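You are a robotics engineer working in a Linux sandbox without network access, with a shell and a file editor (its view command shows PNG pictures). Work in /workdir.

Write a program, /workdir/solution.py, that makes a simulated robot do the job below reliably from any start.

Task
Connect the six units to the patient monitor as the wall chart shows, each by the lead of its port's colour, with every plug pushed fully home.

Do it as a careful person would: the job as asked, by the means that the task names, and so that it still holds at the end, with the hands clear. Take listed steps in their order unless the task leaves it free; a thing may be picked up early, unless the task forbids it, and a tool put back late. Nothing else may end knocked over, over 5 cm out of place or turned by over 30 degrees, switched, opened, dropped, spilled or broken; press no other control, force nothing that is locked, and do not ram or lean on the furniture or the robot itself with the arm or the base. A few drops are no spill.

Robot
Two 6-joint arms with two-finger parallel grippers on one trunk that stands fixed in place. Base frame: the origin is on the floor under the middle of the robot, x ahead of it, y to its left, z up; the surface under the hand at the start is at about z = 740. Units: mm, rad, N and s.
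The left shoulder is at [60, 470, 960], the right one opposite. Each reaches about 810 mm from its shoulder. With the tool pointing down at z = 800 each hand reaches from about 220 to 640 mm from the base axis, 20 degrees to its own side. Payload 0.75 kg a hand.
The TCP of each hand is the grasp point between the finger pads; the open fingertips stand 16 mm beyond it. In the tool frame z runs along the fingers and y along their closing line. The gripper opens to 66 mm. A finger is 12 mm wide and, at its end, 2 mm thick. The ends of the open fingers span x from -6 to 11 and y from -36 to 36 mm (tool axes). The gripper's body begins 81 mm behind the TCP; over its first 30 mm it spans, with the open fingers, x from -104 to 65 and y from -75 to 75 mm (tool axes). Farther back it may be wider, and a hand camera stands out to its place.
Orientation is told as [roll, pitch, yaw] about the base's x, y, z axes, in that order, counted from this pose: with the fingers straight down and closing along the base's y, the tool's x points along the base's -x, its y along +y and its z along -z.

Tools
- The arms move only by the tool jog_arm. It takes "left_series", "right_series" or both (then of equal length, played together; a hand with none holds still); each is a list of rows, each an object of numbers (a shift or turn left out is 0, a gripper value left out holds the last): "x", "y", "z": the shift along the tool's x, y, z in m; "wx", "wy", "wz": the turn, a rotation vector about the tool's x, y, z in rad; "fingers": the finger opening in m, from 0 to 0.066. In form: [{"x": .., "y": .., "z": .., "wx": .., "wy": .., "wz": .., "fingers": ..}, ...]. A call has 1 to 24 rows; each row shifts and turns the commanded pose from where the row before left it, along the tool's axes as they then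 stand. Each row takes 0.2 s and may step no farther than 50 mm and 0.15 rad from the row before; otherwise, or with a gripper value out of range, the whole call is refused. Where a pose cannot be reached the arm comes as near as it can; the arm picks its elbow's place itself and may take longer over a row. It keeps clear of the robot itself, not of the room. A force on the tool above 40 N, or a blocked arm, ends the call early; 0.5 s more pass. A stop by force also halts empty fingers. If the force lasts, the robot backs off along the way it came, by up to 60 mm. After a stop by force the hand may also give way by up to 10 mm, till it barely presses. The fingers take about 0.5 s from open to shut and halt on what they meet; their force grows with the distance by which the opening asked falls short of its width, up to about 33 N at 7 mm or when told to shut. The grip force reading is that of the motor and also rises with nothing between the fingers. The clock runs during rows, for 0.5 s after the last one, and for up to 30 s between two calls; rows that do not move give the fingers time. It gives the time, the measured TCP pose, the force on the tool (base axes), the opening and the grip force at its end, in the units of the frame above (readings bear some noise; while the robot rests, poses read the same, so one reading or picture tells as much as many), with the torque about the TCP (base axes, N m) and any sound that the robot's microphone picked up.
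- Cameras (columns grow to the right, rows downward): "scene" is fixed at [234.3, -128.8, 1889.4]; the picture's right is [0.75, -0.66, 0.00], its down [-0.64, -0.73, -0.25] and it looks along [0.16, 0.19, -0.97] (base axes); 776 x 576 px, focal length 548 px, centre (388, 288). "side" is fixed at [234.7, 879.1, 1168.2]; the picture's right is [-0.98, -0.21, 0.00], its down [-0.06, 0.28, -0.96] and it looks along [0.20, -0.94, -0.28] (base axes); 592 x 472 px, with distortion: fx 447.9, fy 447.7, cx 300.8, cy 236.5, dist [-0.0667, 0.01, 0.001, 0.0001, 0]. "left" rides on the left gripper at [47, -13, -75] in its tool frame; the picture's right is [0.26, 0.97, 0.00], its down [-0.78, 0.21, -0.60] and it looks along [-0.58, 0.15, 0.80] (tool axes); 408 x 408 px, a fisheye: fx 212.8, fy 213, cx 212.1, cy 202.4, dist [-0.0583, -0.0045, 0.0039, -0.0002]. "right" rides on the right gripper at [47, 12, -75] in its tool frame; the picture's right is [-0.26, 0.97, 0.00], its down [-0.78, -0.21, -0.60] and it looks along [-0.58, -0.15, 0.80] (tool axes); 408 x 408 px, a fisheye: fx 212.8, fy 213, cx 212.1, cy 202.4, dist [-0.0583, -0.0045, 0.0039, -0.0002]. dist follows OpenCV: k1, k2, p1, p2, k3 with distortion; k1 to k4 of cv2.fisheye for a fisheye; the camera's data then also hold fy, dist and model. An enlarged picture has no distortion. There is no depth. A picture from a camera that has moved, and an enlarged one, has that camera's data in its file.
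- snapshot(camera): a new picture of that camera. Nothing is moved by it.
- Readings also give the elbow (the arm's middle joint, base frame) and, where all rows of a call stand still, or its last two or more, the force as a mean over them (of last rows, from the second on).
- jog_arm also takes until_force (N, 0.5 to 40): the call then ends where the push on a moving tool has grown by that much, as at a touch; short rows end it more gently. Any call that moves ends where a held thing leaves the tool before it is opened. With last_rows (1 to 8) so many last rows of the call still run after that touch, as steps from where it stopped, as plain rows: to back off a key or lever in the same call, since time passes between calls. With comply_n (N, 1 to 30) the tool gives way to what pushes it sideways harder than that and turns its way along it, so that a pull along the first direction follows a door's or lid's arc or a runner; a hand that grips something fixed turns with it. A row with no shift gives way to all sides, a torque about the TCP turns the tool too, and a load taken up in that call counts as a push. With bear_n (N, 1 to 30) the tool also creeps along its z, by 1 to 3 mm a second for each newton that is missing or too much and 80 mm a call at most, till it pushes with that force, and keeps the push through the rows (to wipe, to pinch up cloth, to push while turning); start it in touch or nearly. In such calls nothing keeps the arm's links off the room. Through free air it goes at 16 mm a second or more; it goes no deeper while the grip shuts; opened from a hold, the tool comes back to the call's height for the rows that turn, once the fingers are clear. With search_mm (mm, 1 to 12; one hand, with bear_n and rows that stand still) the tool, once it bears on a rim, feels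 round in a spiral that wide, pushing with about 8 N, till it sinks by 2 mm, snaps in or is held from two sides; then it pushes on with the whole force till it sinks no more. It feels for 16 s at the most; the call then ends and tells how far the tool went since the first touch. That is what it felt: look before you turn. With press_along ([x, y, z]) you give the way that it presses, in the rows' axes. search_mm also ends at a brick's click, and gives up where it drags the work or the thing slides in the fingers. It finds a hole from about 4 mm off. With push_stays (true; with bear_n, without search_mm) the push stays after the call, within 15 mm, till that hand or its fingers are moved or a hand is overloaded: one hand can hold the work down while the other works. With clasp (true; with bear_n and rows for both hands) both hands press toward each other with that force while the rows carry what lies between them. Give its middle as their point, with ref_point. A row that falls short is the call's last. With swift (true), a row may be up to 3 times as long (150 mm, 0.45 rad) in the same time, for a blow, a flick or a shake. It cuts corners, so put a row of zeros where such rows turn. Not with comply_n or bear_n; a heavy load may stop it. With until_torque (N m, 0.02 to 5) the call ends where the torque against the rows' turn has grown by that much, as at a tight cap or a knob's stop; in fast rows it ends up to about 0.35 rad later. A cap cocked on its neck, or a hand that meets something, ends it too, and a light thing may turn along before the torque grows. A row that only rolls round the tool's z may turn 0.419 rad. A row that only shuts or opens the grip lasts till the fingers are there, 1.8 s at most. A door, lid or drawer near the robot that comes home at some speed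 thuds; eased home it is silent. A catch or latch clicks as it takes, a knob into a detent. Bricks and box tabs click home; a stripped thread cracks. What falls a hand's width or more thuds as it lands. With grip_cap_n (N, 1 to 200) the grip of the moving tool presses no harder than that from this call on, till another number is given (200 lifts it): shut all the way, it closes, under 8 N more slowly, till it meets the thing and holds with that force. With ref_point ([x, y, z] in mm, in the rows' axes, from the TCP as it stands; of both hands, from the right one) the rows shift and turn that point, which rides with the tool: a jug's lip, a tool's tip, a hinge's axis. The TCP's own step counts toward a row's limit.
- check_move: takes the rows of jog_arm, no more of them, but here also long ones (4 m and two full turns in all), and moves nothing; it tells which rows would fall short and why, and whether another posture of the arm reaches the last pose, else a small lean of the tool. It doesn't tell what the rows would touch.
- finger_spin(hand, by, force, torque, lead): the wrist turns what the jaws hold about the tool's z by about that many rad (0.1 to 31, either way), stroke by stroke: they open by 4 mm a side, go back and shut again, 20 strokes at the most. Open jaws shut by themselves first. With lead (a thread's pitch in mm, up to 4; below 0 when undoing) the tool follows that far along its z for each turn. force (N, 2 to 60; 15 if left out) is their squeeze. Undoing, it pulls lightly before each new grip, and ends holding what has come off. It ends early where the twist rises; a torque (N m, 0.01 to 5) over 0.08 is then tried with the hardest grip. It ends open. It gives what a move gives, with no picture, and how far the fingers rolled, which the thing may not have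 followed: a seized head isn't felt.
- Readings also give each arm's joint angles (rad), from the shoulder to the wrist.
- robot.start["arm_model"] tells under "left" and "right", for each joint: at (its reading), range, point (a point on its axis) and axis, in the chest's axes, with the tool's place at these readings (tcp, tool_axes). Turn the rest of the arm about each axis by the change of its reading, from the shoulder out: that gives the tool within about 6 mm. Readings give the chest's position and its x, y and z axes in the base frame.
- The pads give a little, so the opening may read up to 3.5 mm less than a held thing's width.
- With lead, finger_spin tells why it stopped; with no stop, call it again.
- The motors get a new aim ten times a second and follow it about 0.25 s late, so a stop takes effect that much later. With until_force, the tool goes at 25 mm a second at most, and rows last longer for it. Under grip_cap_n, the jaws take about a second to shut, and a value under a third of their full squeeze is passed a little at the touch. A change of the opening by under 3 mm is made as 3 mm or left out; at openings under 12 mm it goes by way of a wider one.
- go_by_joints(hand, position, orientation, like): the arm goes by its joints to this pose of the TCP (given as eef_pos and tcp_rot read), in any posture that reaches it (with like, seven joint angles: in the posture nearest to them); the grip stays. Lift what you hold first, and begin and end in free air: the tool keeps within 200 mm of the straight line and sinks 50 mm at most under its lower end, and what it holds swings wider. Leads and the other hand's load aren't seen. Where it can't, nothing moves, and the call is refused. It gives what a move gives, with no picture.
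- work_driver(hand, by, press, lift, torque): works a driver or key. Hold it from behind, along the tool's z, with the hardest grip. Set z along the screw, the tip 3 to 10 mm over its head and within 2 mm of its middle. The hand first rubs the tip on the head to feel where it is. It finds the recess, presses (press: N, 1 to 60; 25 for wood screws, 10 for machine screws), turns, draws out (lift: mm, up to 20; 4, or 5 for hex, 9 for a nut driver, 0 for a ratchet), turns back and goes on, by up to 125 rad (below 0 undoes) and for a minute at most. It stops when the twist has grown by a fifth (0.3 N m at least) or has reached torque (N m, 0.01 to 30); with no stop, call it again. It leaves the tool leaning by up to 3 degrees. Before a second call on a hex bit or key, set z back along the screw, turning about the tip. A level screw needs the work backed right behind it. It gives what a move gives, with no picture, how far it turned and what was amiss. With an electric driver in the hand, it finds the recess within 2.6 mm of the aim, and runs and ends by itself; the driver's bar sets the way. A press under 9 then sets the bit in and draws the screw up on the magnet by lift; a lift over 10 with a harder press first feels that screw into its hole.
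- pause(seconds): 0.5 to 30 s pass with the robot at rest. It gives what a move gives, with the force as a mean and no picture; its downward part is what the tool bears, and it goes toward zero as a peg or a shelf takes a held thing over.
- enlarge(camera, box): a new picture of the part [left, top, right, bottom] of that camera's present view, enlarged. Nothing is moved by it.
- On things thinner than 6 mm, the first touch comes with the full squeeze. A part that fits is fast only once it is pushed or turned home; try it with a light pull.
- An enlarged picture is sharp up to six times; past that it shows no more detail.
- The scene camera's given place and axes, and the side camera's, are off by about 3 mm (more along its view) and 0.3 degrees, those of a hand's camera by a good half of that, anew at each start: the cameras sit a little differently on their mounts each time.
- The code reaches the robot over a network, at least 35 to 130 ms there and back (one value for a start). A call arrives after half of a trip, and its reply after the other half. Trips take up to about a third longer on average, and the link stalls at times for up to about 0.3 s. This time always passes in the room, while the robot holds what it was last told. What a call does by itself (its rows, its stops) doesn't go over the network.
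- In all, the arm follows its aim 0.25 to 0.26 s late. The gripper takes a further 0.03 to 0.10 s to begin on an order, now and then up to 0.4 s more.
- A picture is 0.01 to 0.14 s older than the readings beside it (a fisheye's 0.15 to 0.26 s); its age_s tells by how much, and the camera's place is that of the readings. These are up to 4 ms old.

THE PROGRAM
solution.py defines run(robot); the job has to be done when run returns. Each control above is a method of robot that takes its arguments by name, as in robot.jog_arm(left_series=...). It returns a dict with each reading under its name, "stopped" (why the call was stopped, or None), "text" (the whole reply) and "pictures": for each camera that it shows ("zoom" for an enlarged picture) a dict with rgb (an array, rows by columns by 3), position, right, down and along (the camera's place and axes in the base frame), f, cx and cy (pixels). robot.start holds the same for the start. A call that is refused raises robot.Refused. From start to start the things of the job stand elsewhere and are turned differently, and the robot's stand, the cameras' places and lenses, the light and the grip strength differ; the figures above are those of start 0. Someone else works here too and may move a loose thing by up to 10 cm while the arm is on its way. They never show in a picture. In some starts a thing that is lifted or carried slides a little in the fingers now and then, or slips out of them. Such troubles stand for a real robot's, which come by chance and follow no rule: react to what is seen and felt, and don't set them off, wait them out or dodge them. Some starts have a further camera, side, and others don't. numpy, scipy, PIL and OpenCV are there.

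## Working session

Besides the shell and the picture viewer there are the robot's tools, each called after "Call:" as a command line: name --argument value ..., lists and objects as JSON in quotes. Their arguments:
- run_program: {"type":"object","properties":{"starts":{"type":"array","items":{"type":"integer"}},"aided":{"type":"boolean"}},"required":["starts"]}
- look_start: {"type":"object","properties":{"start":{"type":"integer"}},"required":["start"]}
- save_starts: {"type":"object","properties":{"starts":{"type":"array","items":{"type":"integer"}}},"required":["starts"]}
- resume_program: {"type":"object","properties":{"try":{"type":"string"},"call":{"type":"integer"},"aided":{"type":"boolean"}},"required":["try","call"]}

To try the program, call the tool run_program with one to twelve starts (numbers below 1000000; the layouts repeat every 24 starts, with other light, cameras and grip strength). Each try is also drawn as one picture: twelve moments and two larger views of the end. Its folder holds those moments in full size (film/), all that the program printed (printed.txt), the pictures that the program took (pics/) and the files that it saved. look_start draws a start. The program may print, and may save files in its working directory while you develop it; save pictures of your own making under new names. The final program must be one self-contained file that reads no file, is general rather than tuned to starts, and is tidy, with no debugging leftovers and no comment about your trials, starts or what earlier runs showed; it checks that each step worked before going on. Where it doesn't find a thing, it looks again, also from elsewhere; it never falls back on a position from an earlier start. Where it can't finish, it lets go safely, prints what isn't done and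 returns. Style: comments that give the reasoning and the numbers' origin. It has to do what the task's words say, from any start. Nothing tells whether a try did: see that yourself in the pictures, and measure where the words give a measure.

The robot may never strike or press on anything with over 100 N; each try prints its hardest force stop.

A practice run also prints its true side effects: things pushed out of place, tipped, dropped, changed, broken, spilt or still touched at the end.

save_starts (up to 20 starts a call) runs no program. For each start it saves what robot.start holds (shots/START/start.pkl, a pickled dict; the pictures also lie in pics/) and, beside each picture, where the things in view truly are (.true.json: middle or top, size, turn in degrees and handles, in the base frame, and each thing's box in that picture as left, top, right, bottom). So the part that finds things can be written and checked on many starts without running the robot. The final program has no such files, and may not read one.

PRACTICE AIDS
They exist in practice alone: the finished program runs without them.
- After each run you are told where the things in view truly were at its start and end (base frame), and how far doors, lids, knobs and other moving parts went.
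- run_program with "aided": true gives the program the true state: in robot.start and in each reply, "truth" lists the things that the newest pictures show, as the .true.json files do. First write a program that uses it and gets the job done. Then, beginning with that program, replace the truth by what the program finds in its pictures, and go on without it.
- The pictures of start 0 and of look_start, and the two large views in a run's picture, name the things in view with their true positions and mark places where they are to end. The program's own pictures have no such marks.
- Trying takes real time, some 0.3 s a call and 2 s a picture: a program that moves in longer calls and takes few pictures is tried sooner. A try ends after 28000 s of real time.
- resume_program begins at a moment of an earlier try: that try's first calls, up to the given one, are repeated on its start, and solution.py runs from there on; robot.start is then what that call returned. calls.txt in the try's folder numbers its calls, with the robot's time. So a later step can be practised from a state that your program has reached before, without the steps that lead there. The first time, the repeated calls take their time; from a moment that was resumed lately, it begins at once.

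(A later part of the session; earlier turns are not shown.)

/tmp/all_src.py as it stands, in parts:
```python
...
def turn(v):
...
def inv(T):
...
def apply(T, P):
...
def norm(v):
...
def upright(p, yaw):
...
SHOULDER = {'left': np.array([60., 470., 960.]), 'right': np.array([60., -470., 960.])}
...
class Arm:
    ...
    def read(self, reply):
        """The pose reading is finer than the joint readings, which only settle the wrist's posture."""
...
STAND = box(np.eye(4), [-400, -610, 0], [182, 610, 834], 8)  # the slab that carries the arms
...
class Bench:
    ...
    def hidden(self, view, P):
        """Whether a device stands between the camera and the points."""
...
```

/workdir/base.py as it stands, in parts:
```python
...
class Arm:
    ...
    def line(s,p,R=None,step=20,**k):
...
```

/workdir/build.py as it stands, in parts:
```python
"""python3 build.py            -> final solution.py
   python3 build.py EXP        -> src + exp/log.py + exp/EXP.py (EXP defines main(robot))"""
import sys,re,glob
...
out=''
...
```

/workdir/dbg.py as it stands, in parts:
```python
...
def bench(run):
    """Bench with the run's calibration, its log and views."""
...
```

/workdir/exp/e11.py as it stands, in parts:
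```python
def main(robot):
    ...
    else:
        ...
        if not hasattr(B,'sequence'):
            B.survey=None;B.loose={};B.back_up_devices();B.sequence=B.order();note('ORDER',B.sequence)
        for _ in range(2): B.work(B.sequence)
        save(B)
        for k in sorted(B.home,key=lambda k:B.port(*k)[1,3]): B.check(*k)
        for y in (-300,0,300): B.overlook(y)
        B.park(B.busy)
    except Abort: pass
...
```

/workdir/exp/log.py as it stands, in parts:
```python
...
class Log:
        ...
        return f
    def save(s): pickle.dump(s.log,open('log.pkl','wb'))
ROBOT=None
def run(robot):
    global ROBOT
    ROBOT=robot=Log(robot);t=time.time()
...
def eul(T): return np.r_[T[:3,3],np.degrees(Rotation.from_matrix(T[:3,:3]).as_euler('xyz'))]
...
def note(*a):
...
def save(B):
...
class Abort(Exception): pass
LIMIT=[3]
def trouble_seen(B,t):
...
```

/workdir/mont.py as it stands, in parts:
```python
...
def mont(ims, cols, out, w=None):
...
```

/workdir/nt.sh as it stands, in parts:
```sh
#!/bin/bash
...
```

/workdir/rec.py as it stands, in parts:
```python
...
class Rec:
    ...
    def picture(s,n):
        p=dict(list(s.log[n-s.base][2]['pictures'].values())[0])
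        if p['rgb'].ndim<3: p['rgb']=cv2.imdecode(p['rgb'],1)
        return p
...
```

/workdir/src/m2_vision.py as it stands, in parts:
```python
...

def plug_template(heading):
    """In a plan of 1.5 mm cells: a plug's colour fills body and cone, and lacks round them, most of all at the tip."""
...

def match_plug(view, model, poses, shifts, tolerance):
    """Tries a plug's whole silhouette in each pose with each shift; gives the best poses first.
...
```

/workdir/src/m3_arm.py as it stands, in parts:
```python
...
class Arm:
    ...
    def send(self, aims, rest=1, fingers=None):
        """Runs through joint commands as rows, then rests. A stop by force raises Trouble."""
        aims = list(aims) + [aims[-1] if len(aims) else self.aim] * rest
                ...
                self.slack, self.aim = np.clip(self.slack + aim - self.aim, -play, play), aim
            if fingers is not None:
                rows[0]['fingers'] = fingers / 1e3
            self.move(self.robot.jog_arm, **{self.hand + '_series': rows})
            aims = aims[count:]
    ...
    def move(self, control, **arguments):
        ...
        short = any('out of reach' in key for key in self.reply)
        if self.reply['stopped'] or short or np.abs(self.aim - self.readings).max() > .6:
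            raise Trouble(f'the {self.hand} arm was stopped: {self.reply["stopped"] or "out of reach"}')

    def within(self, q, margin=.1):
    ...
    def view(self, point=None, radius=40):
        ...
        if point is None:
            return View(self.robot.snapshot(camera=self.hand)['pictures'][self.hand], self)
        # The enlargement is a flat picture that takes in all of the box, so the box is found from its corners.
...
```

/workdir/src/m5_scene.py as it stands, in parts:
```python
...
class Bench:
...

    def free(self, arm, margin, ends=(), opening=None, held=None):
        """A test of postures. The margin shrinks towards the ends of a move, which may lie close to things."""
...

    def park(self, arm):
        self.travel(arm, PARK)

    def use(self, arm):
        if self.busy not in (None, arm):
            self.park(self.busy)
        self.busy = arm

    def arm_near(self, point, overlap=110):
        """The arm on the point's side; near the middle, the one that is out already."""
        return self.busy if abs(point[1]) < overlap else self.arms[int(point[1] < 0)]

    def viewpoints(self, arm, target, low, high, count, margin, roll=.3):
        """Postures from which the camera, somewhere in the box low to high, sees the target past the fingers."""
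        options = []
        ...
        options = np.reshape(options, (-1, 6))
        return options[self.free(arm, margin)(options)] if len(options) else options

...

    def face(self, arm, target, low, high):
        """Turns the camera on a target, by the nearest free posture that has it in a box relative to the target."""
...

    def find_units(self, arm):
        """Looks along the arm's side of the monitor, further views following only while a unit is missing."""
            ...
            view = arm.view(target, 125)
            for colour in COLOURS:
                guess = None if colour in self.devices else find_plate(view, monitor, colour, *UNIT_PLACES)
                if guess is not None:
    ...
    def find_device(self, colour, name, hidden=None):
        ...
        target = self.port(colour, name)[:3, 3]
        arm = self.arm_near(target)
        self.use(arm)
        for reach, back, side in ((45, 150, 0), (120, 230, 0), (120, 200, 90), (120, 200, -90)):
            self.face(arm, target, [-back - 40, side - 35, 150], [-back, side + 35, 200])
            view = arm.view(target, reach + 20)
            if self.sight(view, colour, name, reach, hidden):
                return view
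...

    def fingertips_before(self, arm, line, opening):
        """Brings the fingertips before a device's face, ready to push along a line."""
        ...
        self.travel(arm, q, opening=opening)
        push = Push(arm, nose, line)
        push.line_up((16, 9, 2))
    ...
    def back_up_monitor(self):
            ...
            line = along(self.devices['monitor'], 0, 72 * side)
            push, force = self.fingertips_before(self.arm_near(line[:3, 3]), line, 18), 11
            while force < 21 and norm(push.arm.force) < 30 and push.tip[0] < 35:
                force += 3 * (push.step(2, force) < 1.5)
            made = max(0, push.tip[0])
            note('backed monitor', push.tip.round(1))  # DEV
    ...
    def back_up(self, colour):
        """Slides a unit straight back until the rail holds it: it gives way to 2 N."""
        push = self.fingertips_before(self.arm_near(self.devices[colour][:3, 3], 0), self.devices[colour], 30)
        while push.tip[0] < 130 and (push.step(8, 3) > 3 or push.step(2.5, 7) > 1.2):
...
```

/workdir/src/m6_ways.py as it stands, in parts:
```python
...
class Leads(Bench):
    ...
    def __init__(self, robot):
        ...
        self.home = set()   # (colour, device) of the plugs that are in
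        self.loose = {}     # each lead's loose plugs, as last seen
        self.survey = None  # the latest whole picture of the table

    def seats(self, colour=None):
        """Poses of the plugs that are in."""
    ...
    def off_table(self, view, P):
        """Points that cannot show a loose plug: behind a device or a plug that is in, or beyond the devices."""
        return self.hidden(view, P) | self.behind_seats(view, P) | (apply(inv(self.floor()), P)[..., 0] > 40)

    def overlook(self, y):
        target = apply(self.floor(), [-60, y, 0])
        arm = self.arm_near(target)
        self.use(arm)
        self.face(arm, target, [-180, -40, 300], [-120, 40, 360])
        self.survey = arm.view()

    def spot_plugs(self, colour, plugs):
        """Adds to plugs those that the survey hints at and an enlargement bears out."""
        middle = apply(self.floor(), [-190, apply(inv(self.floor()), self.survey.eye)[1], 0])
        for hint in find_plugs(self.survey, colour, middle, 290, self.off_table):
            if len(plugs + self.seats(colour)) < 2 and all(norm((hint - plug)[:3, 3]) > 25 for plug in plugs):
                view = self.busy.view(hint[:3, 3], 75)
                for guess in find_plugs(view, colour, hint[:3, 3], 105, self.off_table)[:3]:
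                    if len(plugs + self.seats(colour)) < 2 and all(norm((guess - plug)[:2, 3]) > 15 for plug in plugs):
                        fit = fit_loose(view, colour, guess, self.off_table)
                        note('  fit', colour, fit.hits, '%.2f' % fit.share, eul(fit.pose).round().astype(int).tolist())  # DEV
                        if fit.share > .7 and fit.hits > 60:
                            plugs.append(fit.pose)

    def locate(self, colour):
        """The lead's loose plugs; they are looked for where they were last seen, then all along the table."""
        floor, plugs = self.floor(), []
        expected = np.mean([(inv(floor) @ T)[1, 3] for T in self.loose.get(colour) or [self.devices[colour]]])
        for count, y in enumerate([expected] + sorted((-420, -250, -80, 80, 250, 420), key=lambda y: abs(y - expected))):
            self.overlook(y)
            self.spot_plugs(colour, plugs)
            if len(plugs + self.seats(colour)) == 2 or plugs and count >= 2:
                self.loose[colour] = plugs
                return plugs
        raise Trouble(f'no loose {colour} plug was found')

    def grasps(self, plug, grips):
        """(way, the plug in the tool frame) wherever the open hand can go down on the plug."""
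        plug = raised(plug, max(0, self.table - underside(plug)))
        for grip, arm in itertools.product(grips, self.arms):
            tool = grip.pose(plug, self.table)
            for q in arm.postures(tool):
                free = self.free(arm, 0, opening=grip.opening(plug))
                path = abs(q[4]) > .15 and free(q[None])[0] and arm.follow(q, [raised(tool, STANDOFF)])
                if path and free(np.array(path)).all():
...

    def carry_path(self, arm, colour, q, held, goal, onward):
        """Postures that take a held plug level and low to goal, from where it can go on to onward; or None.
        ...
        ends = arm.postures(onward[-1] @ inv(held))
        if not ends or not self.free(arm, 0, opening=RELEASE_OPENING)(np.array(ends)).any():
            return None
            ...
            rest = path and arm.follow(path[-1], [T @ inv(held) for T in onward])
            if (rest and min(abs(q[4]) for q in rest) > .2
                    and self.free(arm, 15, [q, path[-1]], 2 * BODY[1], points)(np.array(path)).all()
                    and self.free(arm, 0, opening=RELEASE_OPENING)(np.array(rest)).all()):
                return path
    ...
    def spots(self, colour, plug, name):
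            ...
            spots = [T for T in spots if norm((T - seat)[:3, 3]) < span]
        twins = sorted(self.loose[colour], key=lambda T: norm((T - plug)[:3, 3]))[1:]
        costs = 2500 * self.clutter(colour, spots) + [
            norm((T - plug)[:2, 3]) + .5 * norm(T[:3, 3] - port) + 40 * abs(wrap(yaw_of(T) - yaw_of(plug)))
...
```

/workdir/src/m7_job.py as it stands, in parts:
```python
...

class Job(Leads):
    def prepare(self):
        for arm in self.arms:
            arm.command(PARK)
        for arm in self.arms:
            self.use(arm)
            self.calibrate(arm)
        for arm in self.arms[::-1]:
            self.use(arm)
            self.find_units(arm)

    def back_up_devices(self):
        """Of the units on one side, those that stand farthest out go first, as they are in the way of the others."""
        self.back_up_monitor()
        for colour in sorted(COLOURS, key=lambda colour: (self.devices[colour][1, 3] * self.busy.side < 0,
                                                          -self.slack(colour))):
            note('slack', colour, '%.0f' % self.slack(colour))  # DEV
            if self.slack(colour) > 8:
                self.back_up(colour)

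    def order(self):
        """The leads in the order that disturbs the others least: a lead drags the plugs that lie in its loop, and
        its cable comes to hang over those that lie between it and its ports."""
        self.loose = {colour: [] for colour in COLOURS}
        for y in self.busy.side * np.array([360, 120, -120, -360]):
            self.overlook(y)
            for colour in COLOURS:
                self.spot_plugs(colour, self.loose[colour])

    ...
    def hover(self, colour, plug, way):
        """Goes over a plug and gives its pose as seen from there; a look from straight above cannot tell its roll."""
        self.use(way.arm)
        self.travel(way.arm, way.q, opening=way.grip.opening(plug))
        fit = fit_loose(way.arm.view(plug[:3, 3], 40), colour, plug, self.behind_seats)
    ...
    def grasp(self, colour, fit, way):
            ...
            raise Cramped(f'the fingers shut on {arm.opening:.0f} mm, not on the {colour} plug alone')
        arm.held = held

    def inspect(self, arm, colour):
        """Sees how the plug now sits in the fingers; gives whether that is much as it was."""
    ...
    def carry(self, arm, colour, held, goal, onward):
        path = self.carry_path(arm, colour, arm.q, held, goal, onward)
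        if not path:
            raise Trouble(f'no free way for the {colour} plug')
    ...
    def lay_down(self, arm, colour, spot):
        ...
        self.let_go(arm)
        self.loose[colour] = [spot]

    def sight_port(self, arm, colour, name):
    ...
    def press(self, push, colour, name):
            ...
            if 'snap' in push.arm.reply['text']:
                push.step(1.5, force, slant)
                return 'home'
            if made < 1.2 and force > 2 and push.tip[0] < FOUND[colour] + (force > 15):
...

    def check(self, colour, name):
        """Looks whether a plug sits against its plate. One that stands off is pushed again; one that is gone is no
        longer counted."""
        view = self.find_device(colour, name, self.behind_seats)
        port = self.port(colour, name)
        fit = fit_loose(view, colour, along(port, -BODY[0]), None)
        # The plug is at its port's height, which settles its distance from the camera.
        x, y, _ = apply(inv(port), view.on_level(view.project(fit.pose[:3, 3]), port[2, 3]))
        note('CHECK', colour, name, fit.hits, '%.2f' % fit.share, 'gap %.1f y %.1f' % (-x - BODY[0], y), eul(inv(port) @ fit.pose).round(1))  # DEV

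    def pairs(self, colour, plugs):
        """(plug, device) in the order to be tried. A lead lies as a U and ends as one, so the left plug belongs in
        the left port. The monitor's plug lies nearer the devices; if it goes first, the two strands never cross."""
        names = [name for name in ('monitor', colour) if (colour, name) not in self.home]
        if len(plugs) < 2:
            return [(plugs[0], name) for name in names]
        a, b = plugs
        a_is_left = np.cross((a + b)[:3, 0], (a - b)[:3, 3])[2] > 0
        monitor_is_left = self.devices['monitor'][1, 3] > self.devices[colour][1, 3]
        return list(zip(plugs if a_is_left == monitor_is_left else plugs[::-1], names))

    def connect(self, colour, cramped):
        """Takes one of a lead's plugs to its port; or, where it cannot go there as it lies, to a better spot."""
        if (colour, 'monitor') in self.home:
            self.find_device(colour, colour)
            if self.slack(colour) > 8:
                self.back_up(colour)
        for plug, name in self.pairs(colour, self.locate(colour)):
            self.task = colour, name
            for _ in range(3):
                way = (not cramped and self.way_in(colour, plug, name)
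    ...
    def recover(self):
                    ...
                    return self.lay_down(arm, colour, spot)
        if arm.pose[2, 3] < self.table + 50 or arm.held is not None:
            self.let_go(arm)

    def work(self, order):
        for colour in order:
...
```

```bash
cd /workdir && ls runs/032_start5/pics | head -6; sed -n 1,8p runs/032_start5/calls.txt; python3 - <<'E'
s=open('src/m2_vision.py').read()
a=s.index('def plug_template(heading):');b=s.index('def match_plug(')
s=s[:a]+'''# Seen from above, a plug's colour fills its body and cone, and lacks at its tip, at its sides and beside the cone.
FILLED = np.vstack([lattice((-9, -3, 3, 9), (-4, 4)), [[-19, 0], [-25, 0]]])
BARE = ([lattice([25], (-6, 0, 6))] + [lattice((-8, 0, 8), [y]) for y in (-18, 18)]
        + [lattice((-28, -22), (-12, 12))])


def find_plugs(view, colour, middle, half, hidden):
    """Rough poses of plugs in a level square round a point, likeliest first."""
    cells = np.arange(-half, half, 1.5)
    P = middle + np.stack(np.meshgrid(cells, cells, [0], indexing='ij'), -1).reshape(len(cells), -1, 3)
    uv = view.project(P)
    rgb, seen = view.sample(uv, view.rgb), view.inside(uv)
    seen[seen] = ~view.behind_fingers(uv[seen], 1) & ~hidden(view, P[seen])
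    if colour == 'black':
        # Colourless and, where it is glossy, still a third darker than the brightest surface within 45 mm (the table).
        table = cv2.dilate(cv2.erode(rgb.max(-1), np.ones((11, 11))), np.ones((71, 71))) + 5
        mask = ramp(rgb.max(-1) / table, .75, .5) * ramp(np.ptp(rgb, axis=-1) / table, .16, .1)
    else:
        mask = likeness(rgb, colour)
    # Shadows, edges and the floor are dark as well, so a black plug must be seen to have the table all round it.
    filled, covered = (cv2.blur(np.float32(np.where(seen, mask, unseen)), (3, 3)) for unseen in (0, colour == 'black'))
    headings, scores = np.radians(np.r_[0:360:10]), []
    for heading in headings:
        def mean(image, zone):
            steps = np.round(zone @ turn([0, 0, heading])[:2, :2].T / 1.5).astype(int)
            return sum(np.roll(image, -step, (0, 1)) for step in steps) / len(zone)
        around = [mean(covered, zone) for zone in BARE]
        scores.append(mean(filled, FILLED) - np.mean(around, 0) - .3 * np.max(around, 0) * (colour == 'black'))
    best, guesses = np.max(scores, 0) * (np.abs(P - middle).max(-1) < half - 15), []
    while best.max() > (.35 if colour == 'black' else .5) and len(guesses) < 5:
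        i, j = np.unravel_index(best.argmax(), best.shape)
        guesses.append(upright(P[i, j], headings[np.argmax([score[i, j] for score in scores])]))
        SCORES.append(best.max())  # DEV
        best[norm(P - apply(guesses[-1], [-8, 0, 0])) < 20] = 0
    return guesses


SCORES = []  # DEV


'''+s[b:]
open('src/m2_vision.py','w').write(s)
s=open('src/m6_ways.py').read()
s=s.replace('''        """Points that cannot show a loose plug: behind a device or a plug that is in, or beyond the devices."""
        return self.hidden(view, P) | self.behind_seats(view, P) | (apply(inv(self.floor()), P)[..., 0] > 40)''','''        """Points that cannot show a loose plug: behind a device or a plug that is in, beyond the devices, or under
        the robot's stand."""
        return (self.hidden(view, P) | self.behind_seats(view, P) | (apply(inv(self.floor()), P)[..., 0] > 40)
                | (crosses_box(apply(STAND[0], view.eye), apply(STAND[0], P), [0, 0, 0], STAND[1]) < 1))''')
open('src/m6_ways.py','w').write(s)
E
cat > t21.py <<'E'
from rec import *
import time
ims=[]
col=sys.argv[1]
for run in sys.argv[3:]:
    R=Rec(run);have=[i+R.base for i,(n,k,r) in enumerate(R.log) if n=='snapshot' and k['camera'] in SHOULDER]
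    cnt=0
    for n in have:
        B=R.at(n)
        if not hasattr(B,'home'): B.home=set()
        v=R.view(n,B)
        if not eval(sys.argv[2],dict(y=v.eye[1],cnt=cnt,n=n)): continue
        cnt+=1
        middle=apply(B.floor(),[-190,apply(inv(B.floor()),v.eye)[1],0]);SCORES.clear();t=time.time()
        g=find_plugs(v,col,middle,290,B.off_table);t=time.time()-t
        yc=middle[1];y,x=np.meshgrid(np.arange(yc+300,yc-300,-1.5),np.arange(580,160,-1.5));uv=v.project(np.stack([x,y,B.table+7+0*x],-1))
        im=(255*np.clip(v.sample(uv,v.rgb)[:,:,::-1]*v.inside(uv)[...,None]/235,0,1)**.8).astype(np.uint8).copy()
        for T,s in zip(g,SCORES):
            p=lambda P:(int((yc+300-P[1])/1.5),int((580-P[0])/1.5))
            cv2.line(im,p(apply(T,[16,0,0])),p(apply(T,[35,0,0])),(255,0,255),1);cv2.putText(im,'%d'%(100*s),p(T[:3,3]+[15,0,0]),0,.4,(255,0,255),1)
        cv2.putText(im,'%s %d'%(run,n),(4,14),0,.45,(0,255,255),1);ims.append(im)
print(t,len(ims));mont(ims,4,'v/a.png')
E
OMP_NUM_THREADS=1 python3 t21.py black "y<-150 and (cnt<1 or n>500)" 027_start{1,2,3,4,6,7,8,9,10,11,12} 032_start5
```

```text
000_left.json
000_left.png
000_right.json
000_right.png
000_scene.json
000_scene.png
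1 1.8 s go_by_joints
2 3.8 s go_by_joints
3 8.0 s jog_arm
4 8.1 s enlarge
5 9.7 s jog_arm
6 9.8 s enlarge
7 14.1 s jog_arm
8 18.3 s jog_arm
0.2810380458831787 17
```

View /workdir/v/a.png

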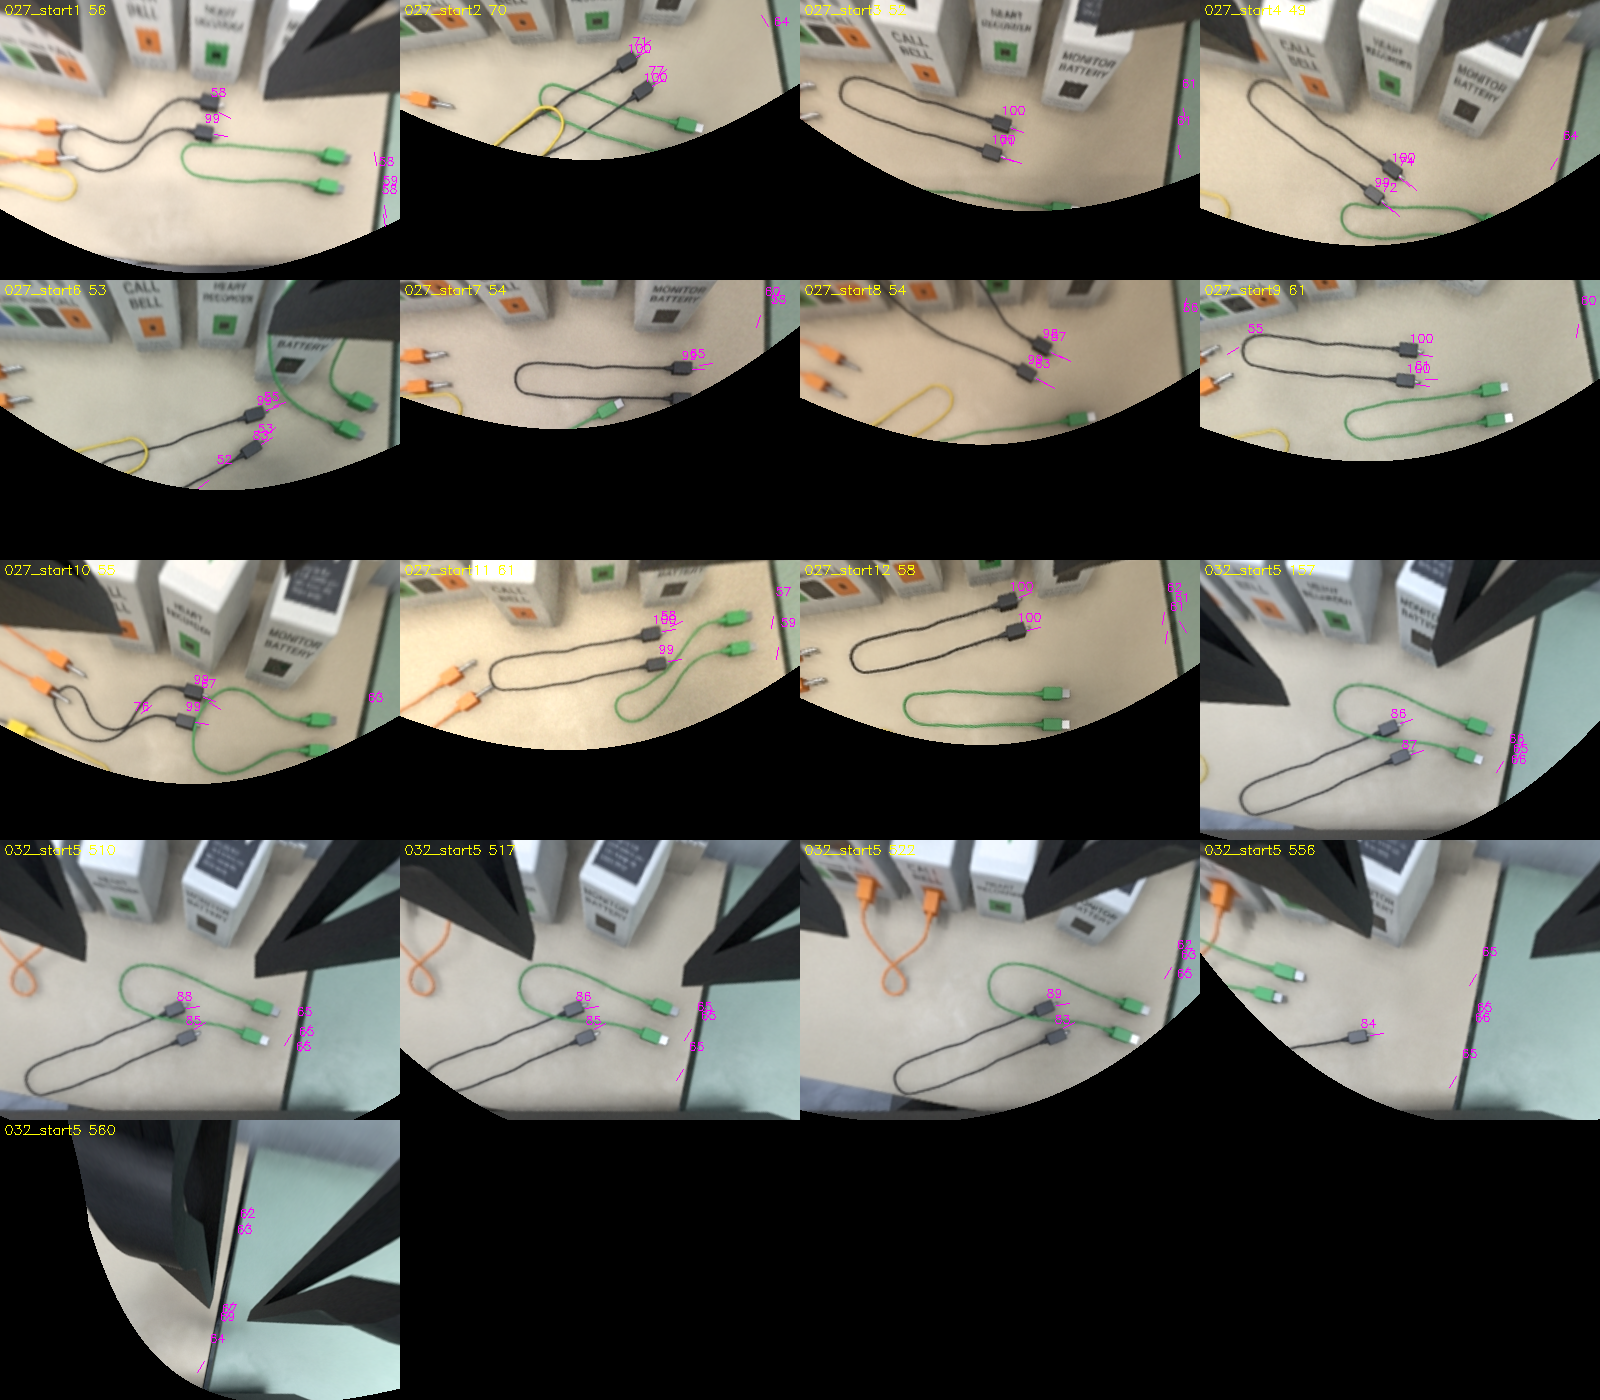

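```bash
cd /workdir && cat > ed.py <<'E'
def sub(f,a,b,n=1):
    f='/workdir/src/'+f if '/' not in f else '/workdir/'+f
    s=open(f).read();assert s.count(a)==n,(f,s.count(a),a[:60]);open(f,'w').write(s.replace(a,b))
def cut(f,a,b,new):
    f='/workdir/src/'+f if '/' not in f else '/workdir/'+f
    s=open(f).read();i=s.index(a);j=s.index(b,i) if b else len(s);open(f,'w').write(s[:i]+new+s[j:])
E
python3 - <<'E'
from ed import *
sub('m2_vision.py',"while best.max() > (.35 if colour == 'black' else .5) and len(guesses) < 5:","while best.max() > .5 and len(guesses) < 5:")
sub('m2_vision.py',"best[norm(P - apply(guesses[-1], [-8, 0, 0])) < 20] = 0","best[(np.abs(apply(inv(guesses[-1]), P)) < [30, 14, 1]).all(-1)] = 0")
sub('m6_ways.py','''        """Points that cannot show a loose plug: behind a device or a plug that is in, beyond the devices, or under
        the robot's stand."""
        return (self.hidden(view, P) | self.behind_seats(view, P) | (apply(inv(self.floor()), P)[..., 0] > 40)
''','''        """Points that cannot show a loose plug: behind a device or a plug that is in, beyond the devices, past the
        table's ends, or under the robot's stand."""
        x, y, _ = np.moveaxis(apply(inv(self.floor()), P), -1, 0)
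        return (self.hidden(view, P) | self.behind_seats(view, P) | (x > 40) | (np.abs(y) > 538)
''')
# arm
sub('m3_arm.py','''        """Runs through joint commands as rows, then rests. A stop by force raises Trouble."""''','''        """Runs through joint commands as rows, then rests while the fingers move. A stop by force raises Trouble."""''')
sub('m3_arm.py','''            if fingers is not None:
                rows[0]['fingers'] = fingers / 1e3
''','''            if fingers is not None and len(aims) - rest < count:
                rows[max(0, len(aims) - rest)]['fingers'] = fingers / 1e3
''')
sub('m3_arm.py','''        if self.reply['stopped'] or short or np.abs(self.aim - self.readings).max() > .6:
''','''        if self.reply['stopped'] or short or np.abs(self.aim - self.readings).max() > .6:
            self.aim = self.readings.copy()
''')
# scene
cut('m5_scene.py','    def free(self','    def park(self','''    def free(self, arm, margin, ends=(), opening=None, held=None, leeway=0.):
        """A test of postures. The margin shrinks towards the ends of a move, which may lie close to things; a move
        that begins in touch with something may go no deeper."""
        boxes, opening, tcps = self.obstacles(margin), opening or arm.opening, [links(arm.hand, q)[3] for q in ends]
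        if ends:
            leeway = max(leeway, 1 - clearance(arm, ends[0], boxes, opening, held, 0)[0])

        def test(qs):
            share = np.min([np.ones(len(qs))] + [norm(links(arm.hand, qs)[3] - tcp) / 150 for tcp in tcps], 0)
            return arm.within(qs, .03) & (clearance(arm, qs, boxes, opening, held, share) > -leeway)
        return test

    def travel(self, arm, q, margin=25, opening=None):
        self.use(arm)
        for margin in (margin, margin / 3):
            route = plan(arm.q, q, self.free(arm, margin, [arm.q, q]), self.rng)
            if route:
                return arm.swing(route, rest=3, fingers=opening)
        raise Trouble(f'no free way for the {arm.hand} arm')

''')
cut('m5_scene.py','    def park(self','    def viewpoints(','''    def use(self, arm):
        """One arm at a time is out over the bench."""
        if self.busy not in (None, arm):
            self.travel(self.busy, PARK)
        self.busy = arm

    def arms_for(self, point):
        """The arm on the point's side first; near the middle, the one that is out already."""
        return sorted(self.arms, key=lambda arm: -arm.side * point[1] - 200 * (arm is self.busy))

''')
sub('m5_scene.py',"return options[self.free(arm, margin)(options)] if len(options) else options","return options[self.free(arm, margin, opening=OPEN)(options)] if len(options) else options")
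cut('m5_scene.py','    def face(self','    def find_units(','''    def face(self, target, low, high):
        """Turns a camera on a target, by the nearest free posture that has it in a box relative to the target."""
        for count, arm in itertools.product((30, 200), self.arms_for(target)):
            options = self.viewpoints(arm, target, target + low, target + high, count, 30)
            if len(options):
                self.travel(arm, min(options, key=lambda q: norm(q - arm.q) - 3 * np.sign(q[4])), opening=OPEN)
                return arm
        raise Trouble('the cameras find no place to look from')

''')
cut('m5_scene.py','    def find_units(','            for colour in COLOURS:\n                guess','''    def find_units(self, side):
        """Looks along one side of the monitor, further views following only while a unit is missing."""
        monitor = self.devices['monitor']
        for y, x in ((240, -250), (370, -250), (170, -170), (300, -170), (450, -220), (540, -250), (280, -300)):
            if sum((T[1, 3] - monitor[1, 3]) * side > 100 for T in self.devices.values()) == 3:
                return
            target = apply(monitor, [-15, side * y, 0])
            view = self.face(target, [x - 30, -60, 150], [x + 30, 60, 200]).view(target, 125)
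''')
sub('m5_scene.py','''        arm = self.arm_near(target)
        self.use(arm)
        for reach, back, side in ((45, 150, 0), (120, 230, 0), (120, 200, 90), (120, 200, -90)):
            self.face(arm, target, [-back - 40, side - 35, 150], [-back, side + 35, 200])
            view = arm.view(target, reach + 20)
''','''        for reach, back, side in ((45, 150, 0), (120, 230, 0), (120, 200, 90), (120, 200, -90)):
            view = self.face(target, [-back - 40, side - 35, 150], [-back, side + 35, 200]).view(target, reach + 20)
''')
cut('m5_scene.py','    def fingertips_before(','        push = Push(arm, nose, line)','''    def fingertips_before(self, line, opening):
        """Brings a hand's fingertips before a device's face, ready to push along a line."""
        options = []
        for (rank, arm), tilt in itertools.product(enumerate(self.arms_for(line[:3, 3])), np.radians([45, 55, 35])):
            nose = frame((turn([0, -tilt, 0]) @ DOWN).T, [0, 0, 15.5])  # between the fingertips' front corners
            for q in arm.postures(along(line, -30) @ inv(nose)):
                path = arm.follow(q, [along(line, -8) @ inv(nose)])
                if path and self.free(arm, 3, opening=opening)(np.array(path)).all():
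                    cost = norm(q - arm.q) + 25 * max(0, .4 - abs(q[4])) + 8 * abs(tilt - np.pi / 4) + 4 * rank
                    options.append((cost + 20 * (not arm.follow(q, [along(line, 45) @ inv(nose)])), arm, nose, q))
        if not options:
            raise Trouble('a device that stands off the rail cannot be reached')
        _, arm, nose, q = min(options, key=lambda option: option[0])
        self.travel(arm, q, opening=opening)
''')
sub('m5_scene.py',"self.fingertips_before(self.arm_near(line[:3, 3]), line, 18), 11","self.fingertips_before(line, 18), 11")
sub('m5_scene.py',"                force += 3 * (push.step(2, force) < 1.5)\n","                made = push.step(2, force)\n                force += 3 if made < 1.5 else -1.5 * (made > 5)  # at speed it would strike the rail\n")
sub('m5_scene.py',"self.fingertips_before(self.arm_near(self.devices[colour][:3, 3], 0), self.devices[colour], 30)","self.fingertips_before(self.devices[colour], 30)")
# ways
cut('m6_ways.py','    def overlook(self','    def grasps(','''    def overlook(self, y):
        self.survey = self.face(apply(self.floor(), [-60, np.clip(y, -450, 450), 0]), [-180, -40, 300], [-120, 40, 360]).view()

    def spot_plugs(self, colour, fits):
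        """Adds to fits the plugs that the survey hints at and an enlargement bears out, and takes the best of them
        for the lead's loose plugs. Gives how many of these are still missing or in doubt."""
        def sure():
            return [fit.pose for fit in fits if fit.share > .84]

        def new(T, others, gap):
            return len(others) < wanted and all(norm((T - other)[:2, 3]) > gap for other in others)

        wanted = 2 - len(self.seats(colour))
        middle = apply(self.floor(), [-190, apply(inv(self.floor()), self.survey.eye)[1], 0])
        for hint in find_plugs(self.survey, colour, middle, 300, self.off_table):
            if new(hint, sure(), 25):
                view = self.busy.view(hint[:3, 3], 75)
                for guess in find_plugs(view, colour, hint[:3, 3], 105, self.off_table)[:3]:
                    if new(guess, sure(), 15):
                        fit = fit_loose(view, colour, guess, self.off_table)
                        note('  fit', colour, fit.hits, '%.2f' % fit.share, eul(fit.pose).round().astype(int).tolist())  # DEV
                        if fit.share > .7 and fit.hits > 55 and new(fit.pose, sure(), 15):
                            fits.append(fit)
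        plugs = []
        for fit in sorted(fits, key=lambda fit: -fit.share):
            plugs += [fit.pose] * new(fit.pose, plugs, 15)
        self.loose[colour] = plugs or self.loose[colour]
        return wanted - len(sure())

    def locate(self, colour):
        """The lead's loose plugs; they are looked for where they were last seen, then all along the table."""
        floor, fits = self.floor(), []
        expected = np.mean([(inv(floor) @ T)[1, 3] for T in self.loose[colour] or [self.devices[colour]]])
        for count, y in enumerate([expected] + sorted((-420, -250, -80, 80, 250, 420), key=lambda y: abs(y - expected))):
            self.overlook(y)
            if not self.spot_plugs(colour, fits) or count >= 2 and any(fit.share > .84 for fit in fits):
                break
        if not fits:
            raise Trouble(f'no loose {colour} plug was found')
        return self.loose[colour]

''')
sub('m6_ways.py',"        self.loose = {}     # each lead's loose plugs, as last seen\n        self.survey = None  # the latest whole picture of the table\n","        self.survey = None  # the latest whole picture of the table\n        self.loose = {colour: [] for colour in COLOURS}  # each lead's loose plugs, as last seen\n")
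sub('m6_ways.py',"def carry_path(self, arm, colour, q, held, goal, onward):","def carry_path(self, arm, colour, q, held, goal, onward, leeway=0.):")
sub('m6_ways.py',"""        if not ends or not self.free(arm, 0, opening=RELEASE_OPENING)(np.array(ends)).any():""","""        room = self.free(arm, 0, opening=RELEASE_OPENING, leeway=leeway)
        if not ends or not room(np.array(ends)).any():""")
sub('m6_ways.py',"""            if (rest and min(abs(q[4]) for q in rest) > .2
                    and self.free(arm, 15, [q, path[-1]], 2 * BODY[1], points)(np.array(path)).all()
                    and self.free(arm, 0, opening=RELEASE_OPENING)(np.array(rest)).all()):""","""            if (rest and min(abs(q[4]) for q in rest) > (.12 if leeway else .2) and room(np.array(rest)).all()
                    and self.free(arm, 15, [q, path[-1]], 2 * BODY[1], points, leeway)(np.array(path)).all()):""")
sub('m6_ways.py',"        twins = sorted(self.loose[colour], key=lambda T: norm((T - plug)[:3, 3]))[1:]\n","        twins = [T for T in self.loose[colour] if norm((T - plug)[:3, 3]) > 15]\n")
# job
cut('m7_job.py','class Job(Leads):','    def order(self):','''class Job(Leads):
    def prepare(self):
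        for arm in self.arms:
            arm.command(PARK)
        for arm in self.arms:
            self.calibrate(arm)
        for side in (-1, 1):
            self.find_units(side)

    def back_up_devices(self):
        """Of the units on one side, those that stand farthest out go first, as they are in the way of the others."""
        self.attempt(self.back_up_monitor) or self.attempt(self.find_device, 'blue', 'monitor') and self.attempt(self.back_up_monitor)
        for colour in sorted(COLOURS, key=lambda colour: (self.devices[colour][1, 3] * self.busy.side < 0,
                                                          -self.slack(colour))):
            note('slack', colour, '%.0f' % self.slack(colour))  # DEV
            if self.slack(colour) > 8:
                self.attempt(self.back_up, colour)

''')
sub('m7_job.py','''        self.loose = {colour: [] for colour in COLOURS}
        for y in''','''        fits = {colour: [] for colour in COLOURS}
        for y in''')
sub('m7_job.py',"self.spot_plugs(colour, self.loose[colour])","self.spot_plugs(colour, fits[colour])")
sub('m7_job.py',"        self.use(way.arm)\n","")
sub('m7_job.py',"""        path = self.carry_path(arm, colour, arm.q, held, goal, onward)
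""","""        \"\"\"The plug never sits quite as planned, so the way may come 4 mm closer to things than the plan did.\"\"\"
        path = (self.carry_path(arm, colour, arm.q, held, goal, onward)
                or self.carry_path(arm, colour, arm.q, held, goal, onward, 4))
""")
sub('m7_job.py',"        self.loose[colour] = [spot]\n","        self.loose[colour].append(spot)\n")
sub('m7_job.py',"        arm.held = held\n","        arm.held = held\n        self.loose[colour] = [T for T in self.loose[colour] if norm((T - plug)[:3, 3]) > 15]\n")
sub('m7_job.py',"                push.step(1.5, force, slant)\n                return 'home'","                push.step(.5, force, slant)\n                return 'home'")
cut('m7_job.py','    def check(self','    def pairs(','''    def check(self, colour, name):
        """Looks whether a plug sits against its plate. One that stands off is pushed again; one that is gone is no
        longer counted."""
        for _ in range(2):
            view = self.find_device(colour, name, self.behind_seats)
            seat = along(self.port(colour, name), -BODY[0])
            fit = fit_seated(view, colour, seat)
            gap = -offset(seat, fit.pose)[0]
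            note('CHECK', colour, name, fit.hits, '%.2f' % fit.share, eul(inv(seat) @ fit.pose).round(1))  # DEV
            if fit.share > .5 and gap < 2.5:
                return
        if DRY:  # DEV
            return  # DEV
        self.home.discard((colour, name))
        if fit.share > .5:
            self.push_again(colour, name, fit)

    def push_again(self, colour, name, fit):
        self.task = colour, name
        for way, _ in self.grasps(fit.pose, [grip._replace(clear=4) for grip in plugging_grips(colour, fit.pose, name)]):
            self.travel(way.arm, way.q, opening=way.grip.opening(fit.pose))
            self.grasp(colour, fit, way)
            nose = along(way.arm.held, BODY[0] + TIP[colour])
            tip = way.arm.pose @ nose
            push = Push(way.arm, nose, along(tip, -offset(self.port(colour, name), tip)[0]))
            outcome = self.press(push, colour, name)
            note('AGAIN', outcome)  # DEV
            return self.leave(push, colour, name)

''')
cut('m7_job.py','    def work(self','','''    def attempt(self, step, *arguments):
        """Whether a step went through; if not, the trouble is kept and the hand freed."""
        try:
            self.trouble = None
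            step(*arguments)
        except Trouble as trouble:
            trouble_seen(self, trouble)  # DEV
            self.trouble = trouble
            for _ in range(3):
                try:
                    self.recover()
                    break
                except Trouble as further:
                    print('While freeing the hand:', further)
        return self.trouble is None

    def work(self, order):
        for colour in order:
            self.trouble, troubles = None, 0
            for _ in range(8):
                if len(self.seats(colour)) < 2 and troubles < 3:
                    save(self)  # DEV
                    troubles += not self.attempt(self.connect, colour, isinstance(self.trouble, Cramped))


DRY = True  # DEV
''')
sub('m7_job.py',"""        if arm.pose[2, 3] < self.table + 50 or arm.held is not None:""","""        if arm.pose[2, 3] < self.table + 60 or arm.held is not None:""")
open('src/m2_vision.py','a').write('''

def fit_seated(view, colour, seat):
    """A plug in its port, anywhere between home and nearly out."""
    shifts = lattice(np.r_[2:-TIP[colour]:-.5], (-.7, 0, .7), [0]) @ seat[:3, :3].T
    poses = [rolled(seat, angle) for angle in np.radians(np.r_[-90:90:10] if colour in ROUND else [0])]
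    return Fit(view, match_plug(view, plug_model(colour, True, -1), poses, shifts, 1.)[0],
               spread(1.5, .5, .1, .05, .005, .01), plug_model(colour, True))
''')
sub('exp/e11.py',"B.survey=None;B.loose={};","B.survey=None;B.loose={c:[] for c in COLOURS};")
sub('exp/e11.py',"B.park(B.busy)","B.travel(B.busy,PARK)")
sub('exp/e11.py',": B.check(*k)",": B.attempt(B.check,*k)")
sub('exp/log.py',"    def save(s): pickle.dump(s.log,open('log.pkl','wb'))","""    def save(s):
        for _,_,r in s.log:
            for p in r.get('pictures',{}).values(): p['rgb']=None
        pickle.dump(s.log,open('log.pkl','wb'))""")
sub('exp/log.py',"LIMIT=[3]","LIMIT=[6]")
E
ls runs/032_start5/pics | sed -n 7,14p; ls runs/032_start5/pics | tail -2;  ls runs/030_start1/pics | head -4; python3 build.py common e11; python3 -m pyflakes solution.py 2>/dev/null | head; grep -n "arm_near\|self.park\|\.use(" solution.py
```

```text
000_side.json
000_side.png
005_zoom.json
005_zoom.png
007_zoom.json
007_zoom.png
011_zoom.json
011_zoom.png
610_right.json
610_right.png
072_zoom.json
072_zoom.png
1001_zoom.json
1001_zoom.png
1884 lines
1062:        self.use(arm)
1841:        B.use(a);B.find_units(a)
```

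```bash
cd /workdir && python3 - <<'E'
from ed import *
sub('m3_arm.py','''        """Runs through joint commands as rows, then rests while the fingers move. A stop by force raises Trouble."""''','''        """Runs through joint commands as rows, then rests. Fingers close on the way, but open only at its end."""''')
sub('m3_arm.py','''            if fingers is not None and len(aims) - rest < count:
                rows[max(0, len(aims) - rest)]['fingers'] = fingers / 1e3
''','''            if fingers is not None:
                for row in rows[0 if fingers < self.opening else max(0, len(aims) - rest):]:
                    row['fingers'] = fingers / 1e3
''')
sub('m5_scene.py',"self.free(arm, margin, [arm.q, q]), self.rng)","self.free(arm, margin, [arm.q, q], min(arm.opening, opening or OPEN)), self.rng)")
sub('./rec.py',"""        if p['rgb'].ndim<3:""","""        if p['rgb'] is None:
            fs=sorted(glob.glob(s.dir+'/pics/*.png'),key=lambda f:int(f.split('/')[-1].split('_')[0]))
            after=sum(len(r.get('pictures',{})) for _,_,r in s.log[n-s.base:]);p['rgb']=cv2.imread(fs[-after])[:,:,::-1]
        if p['rgb'].ndim<3:""")
E
python3 build.py common e11
```

```text
1885 lines
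```

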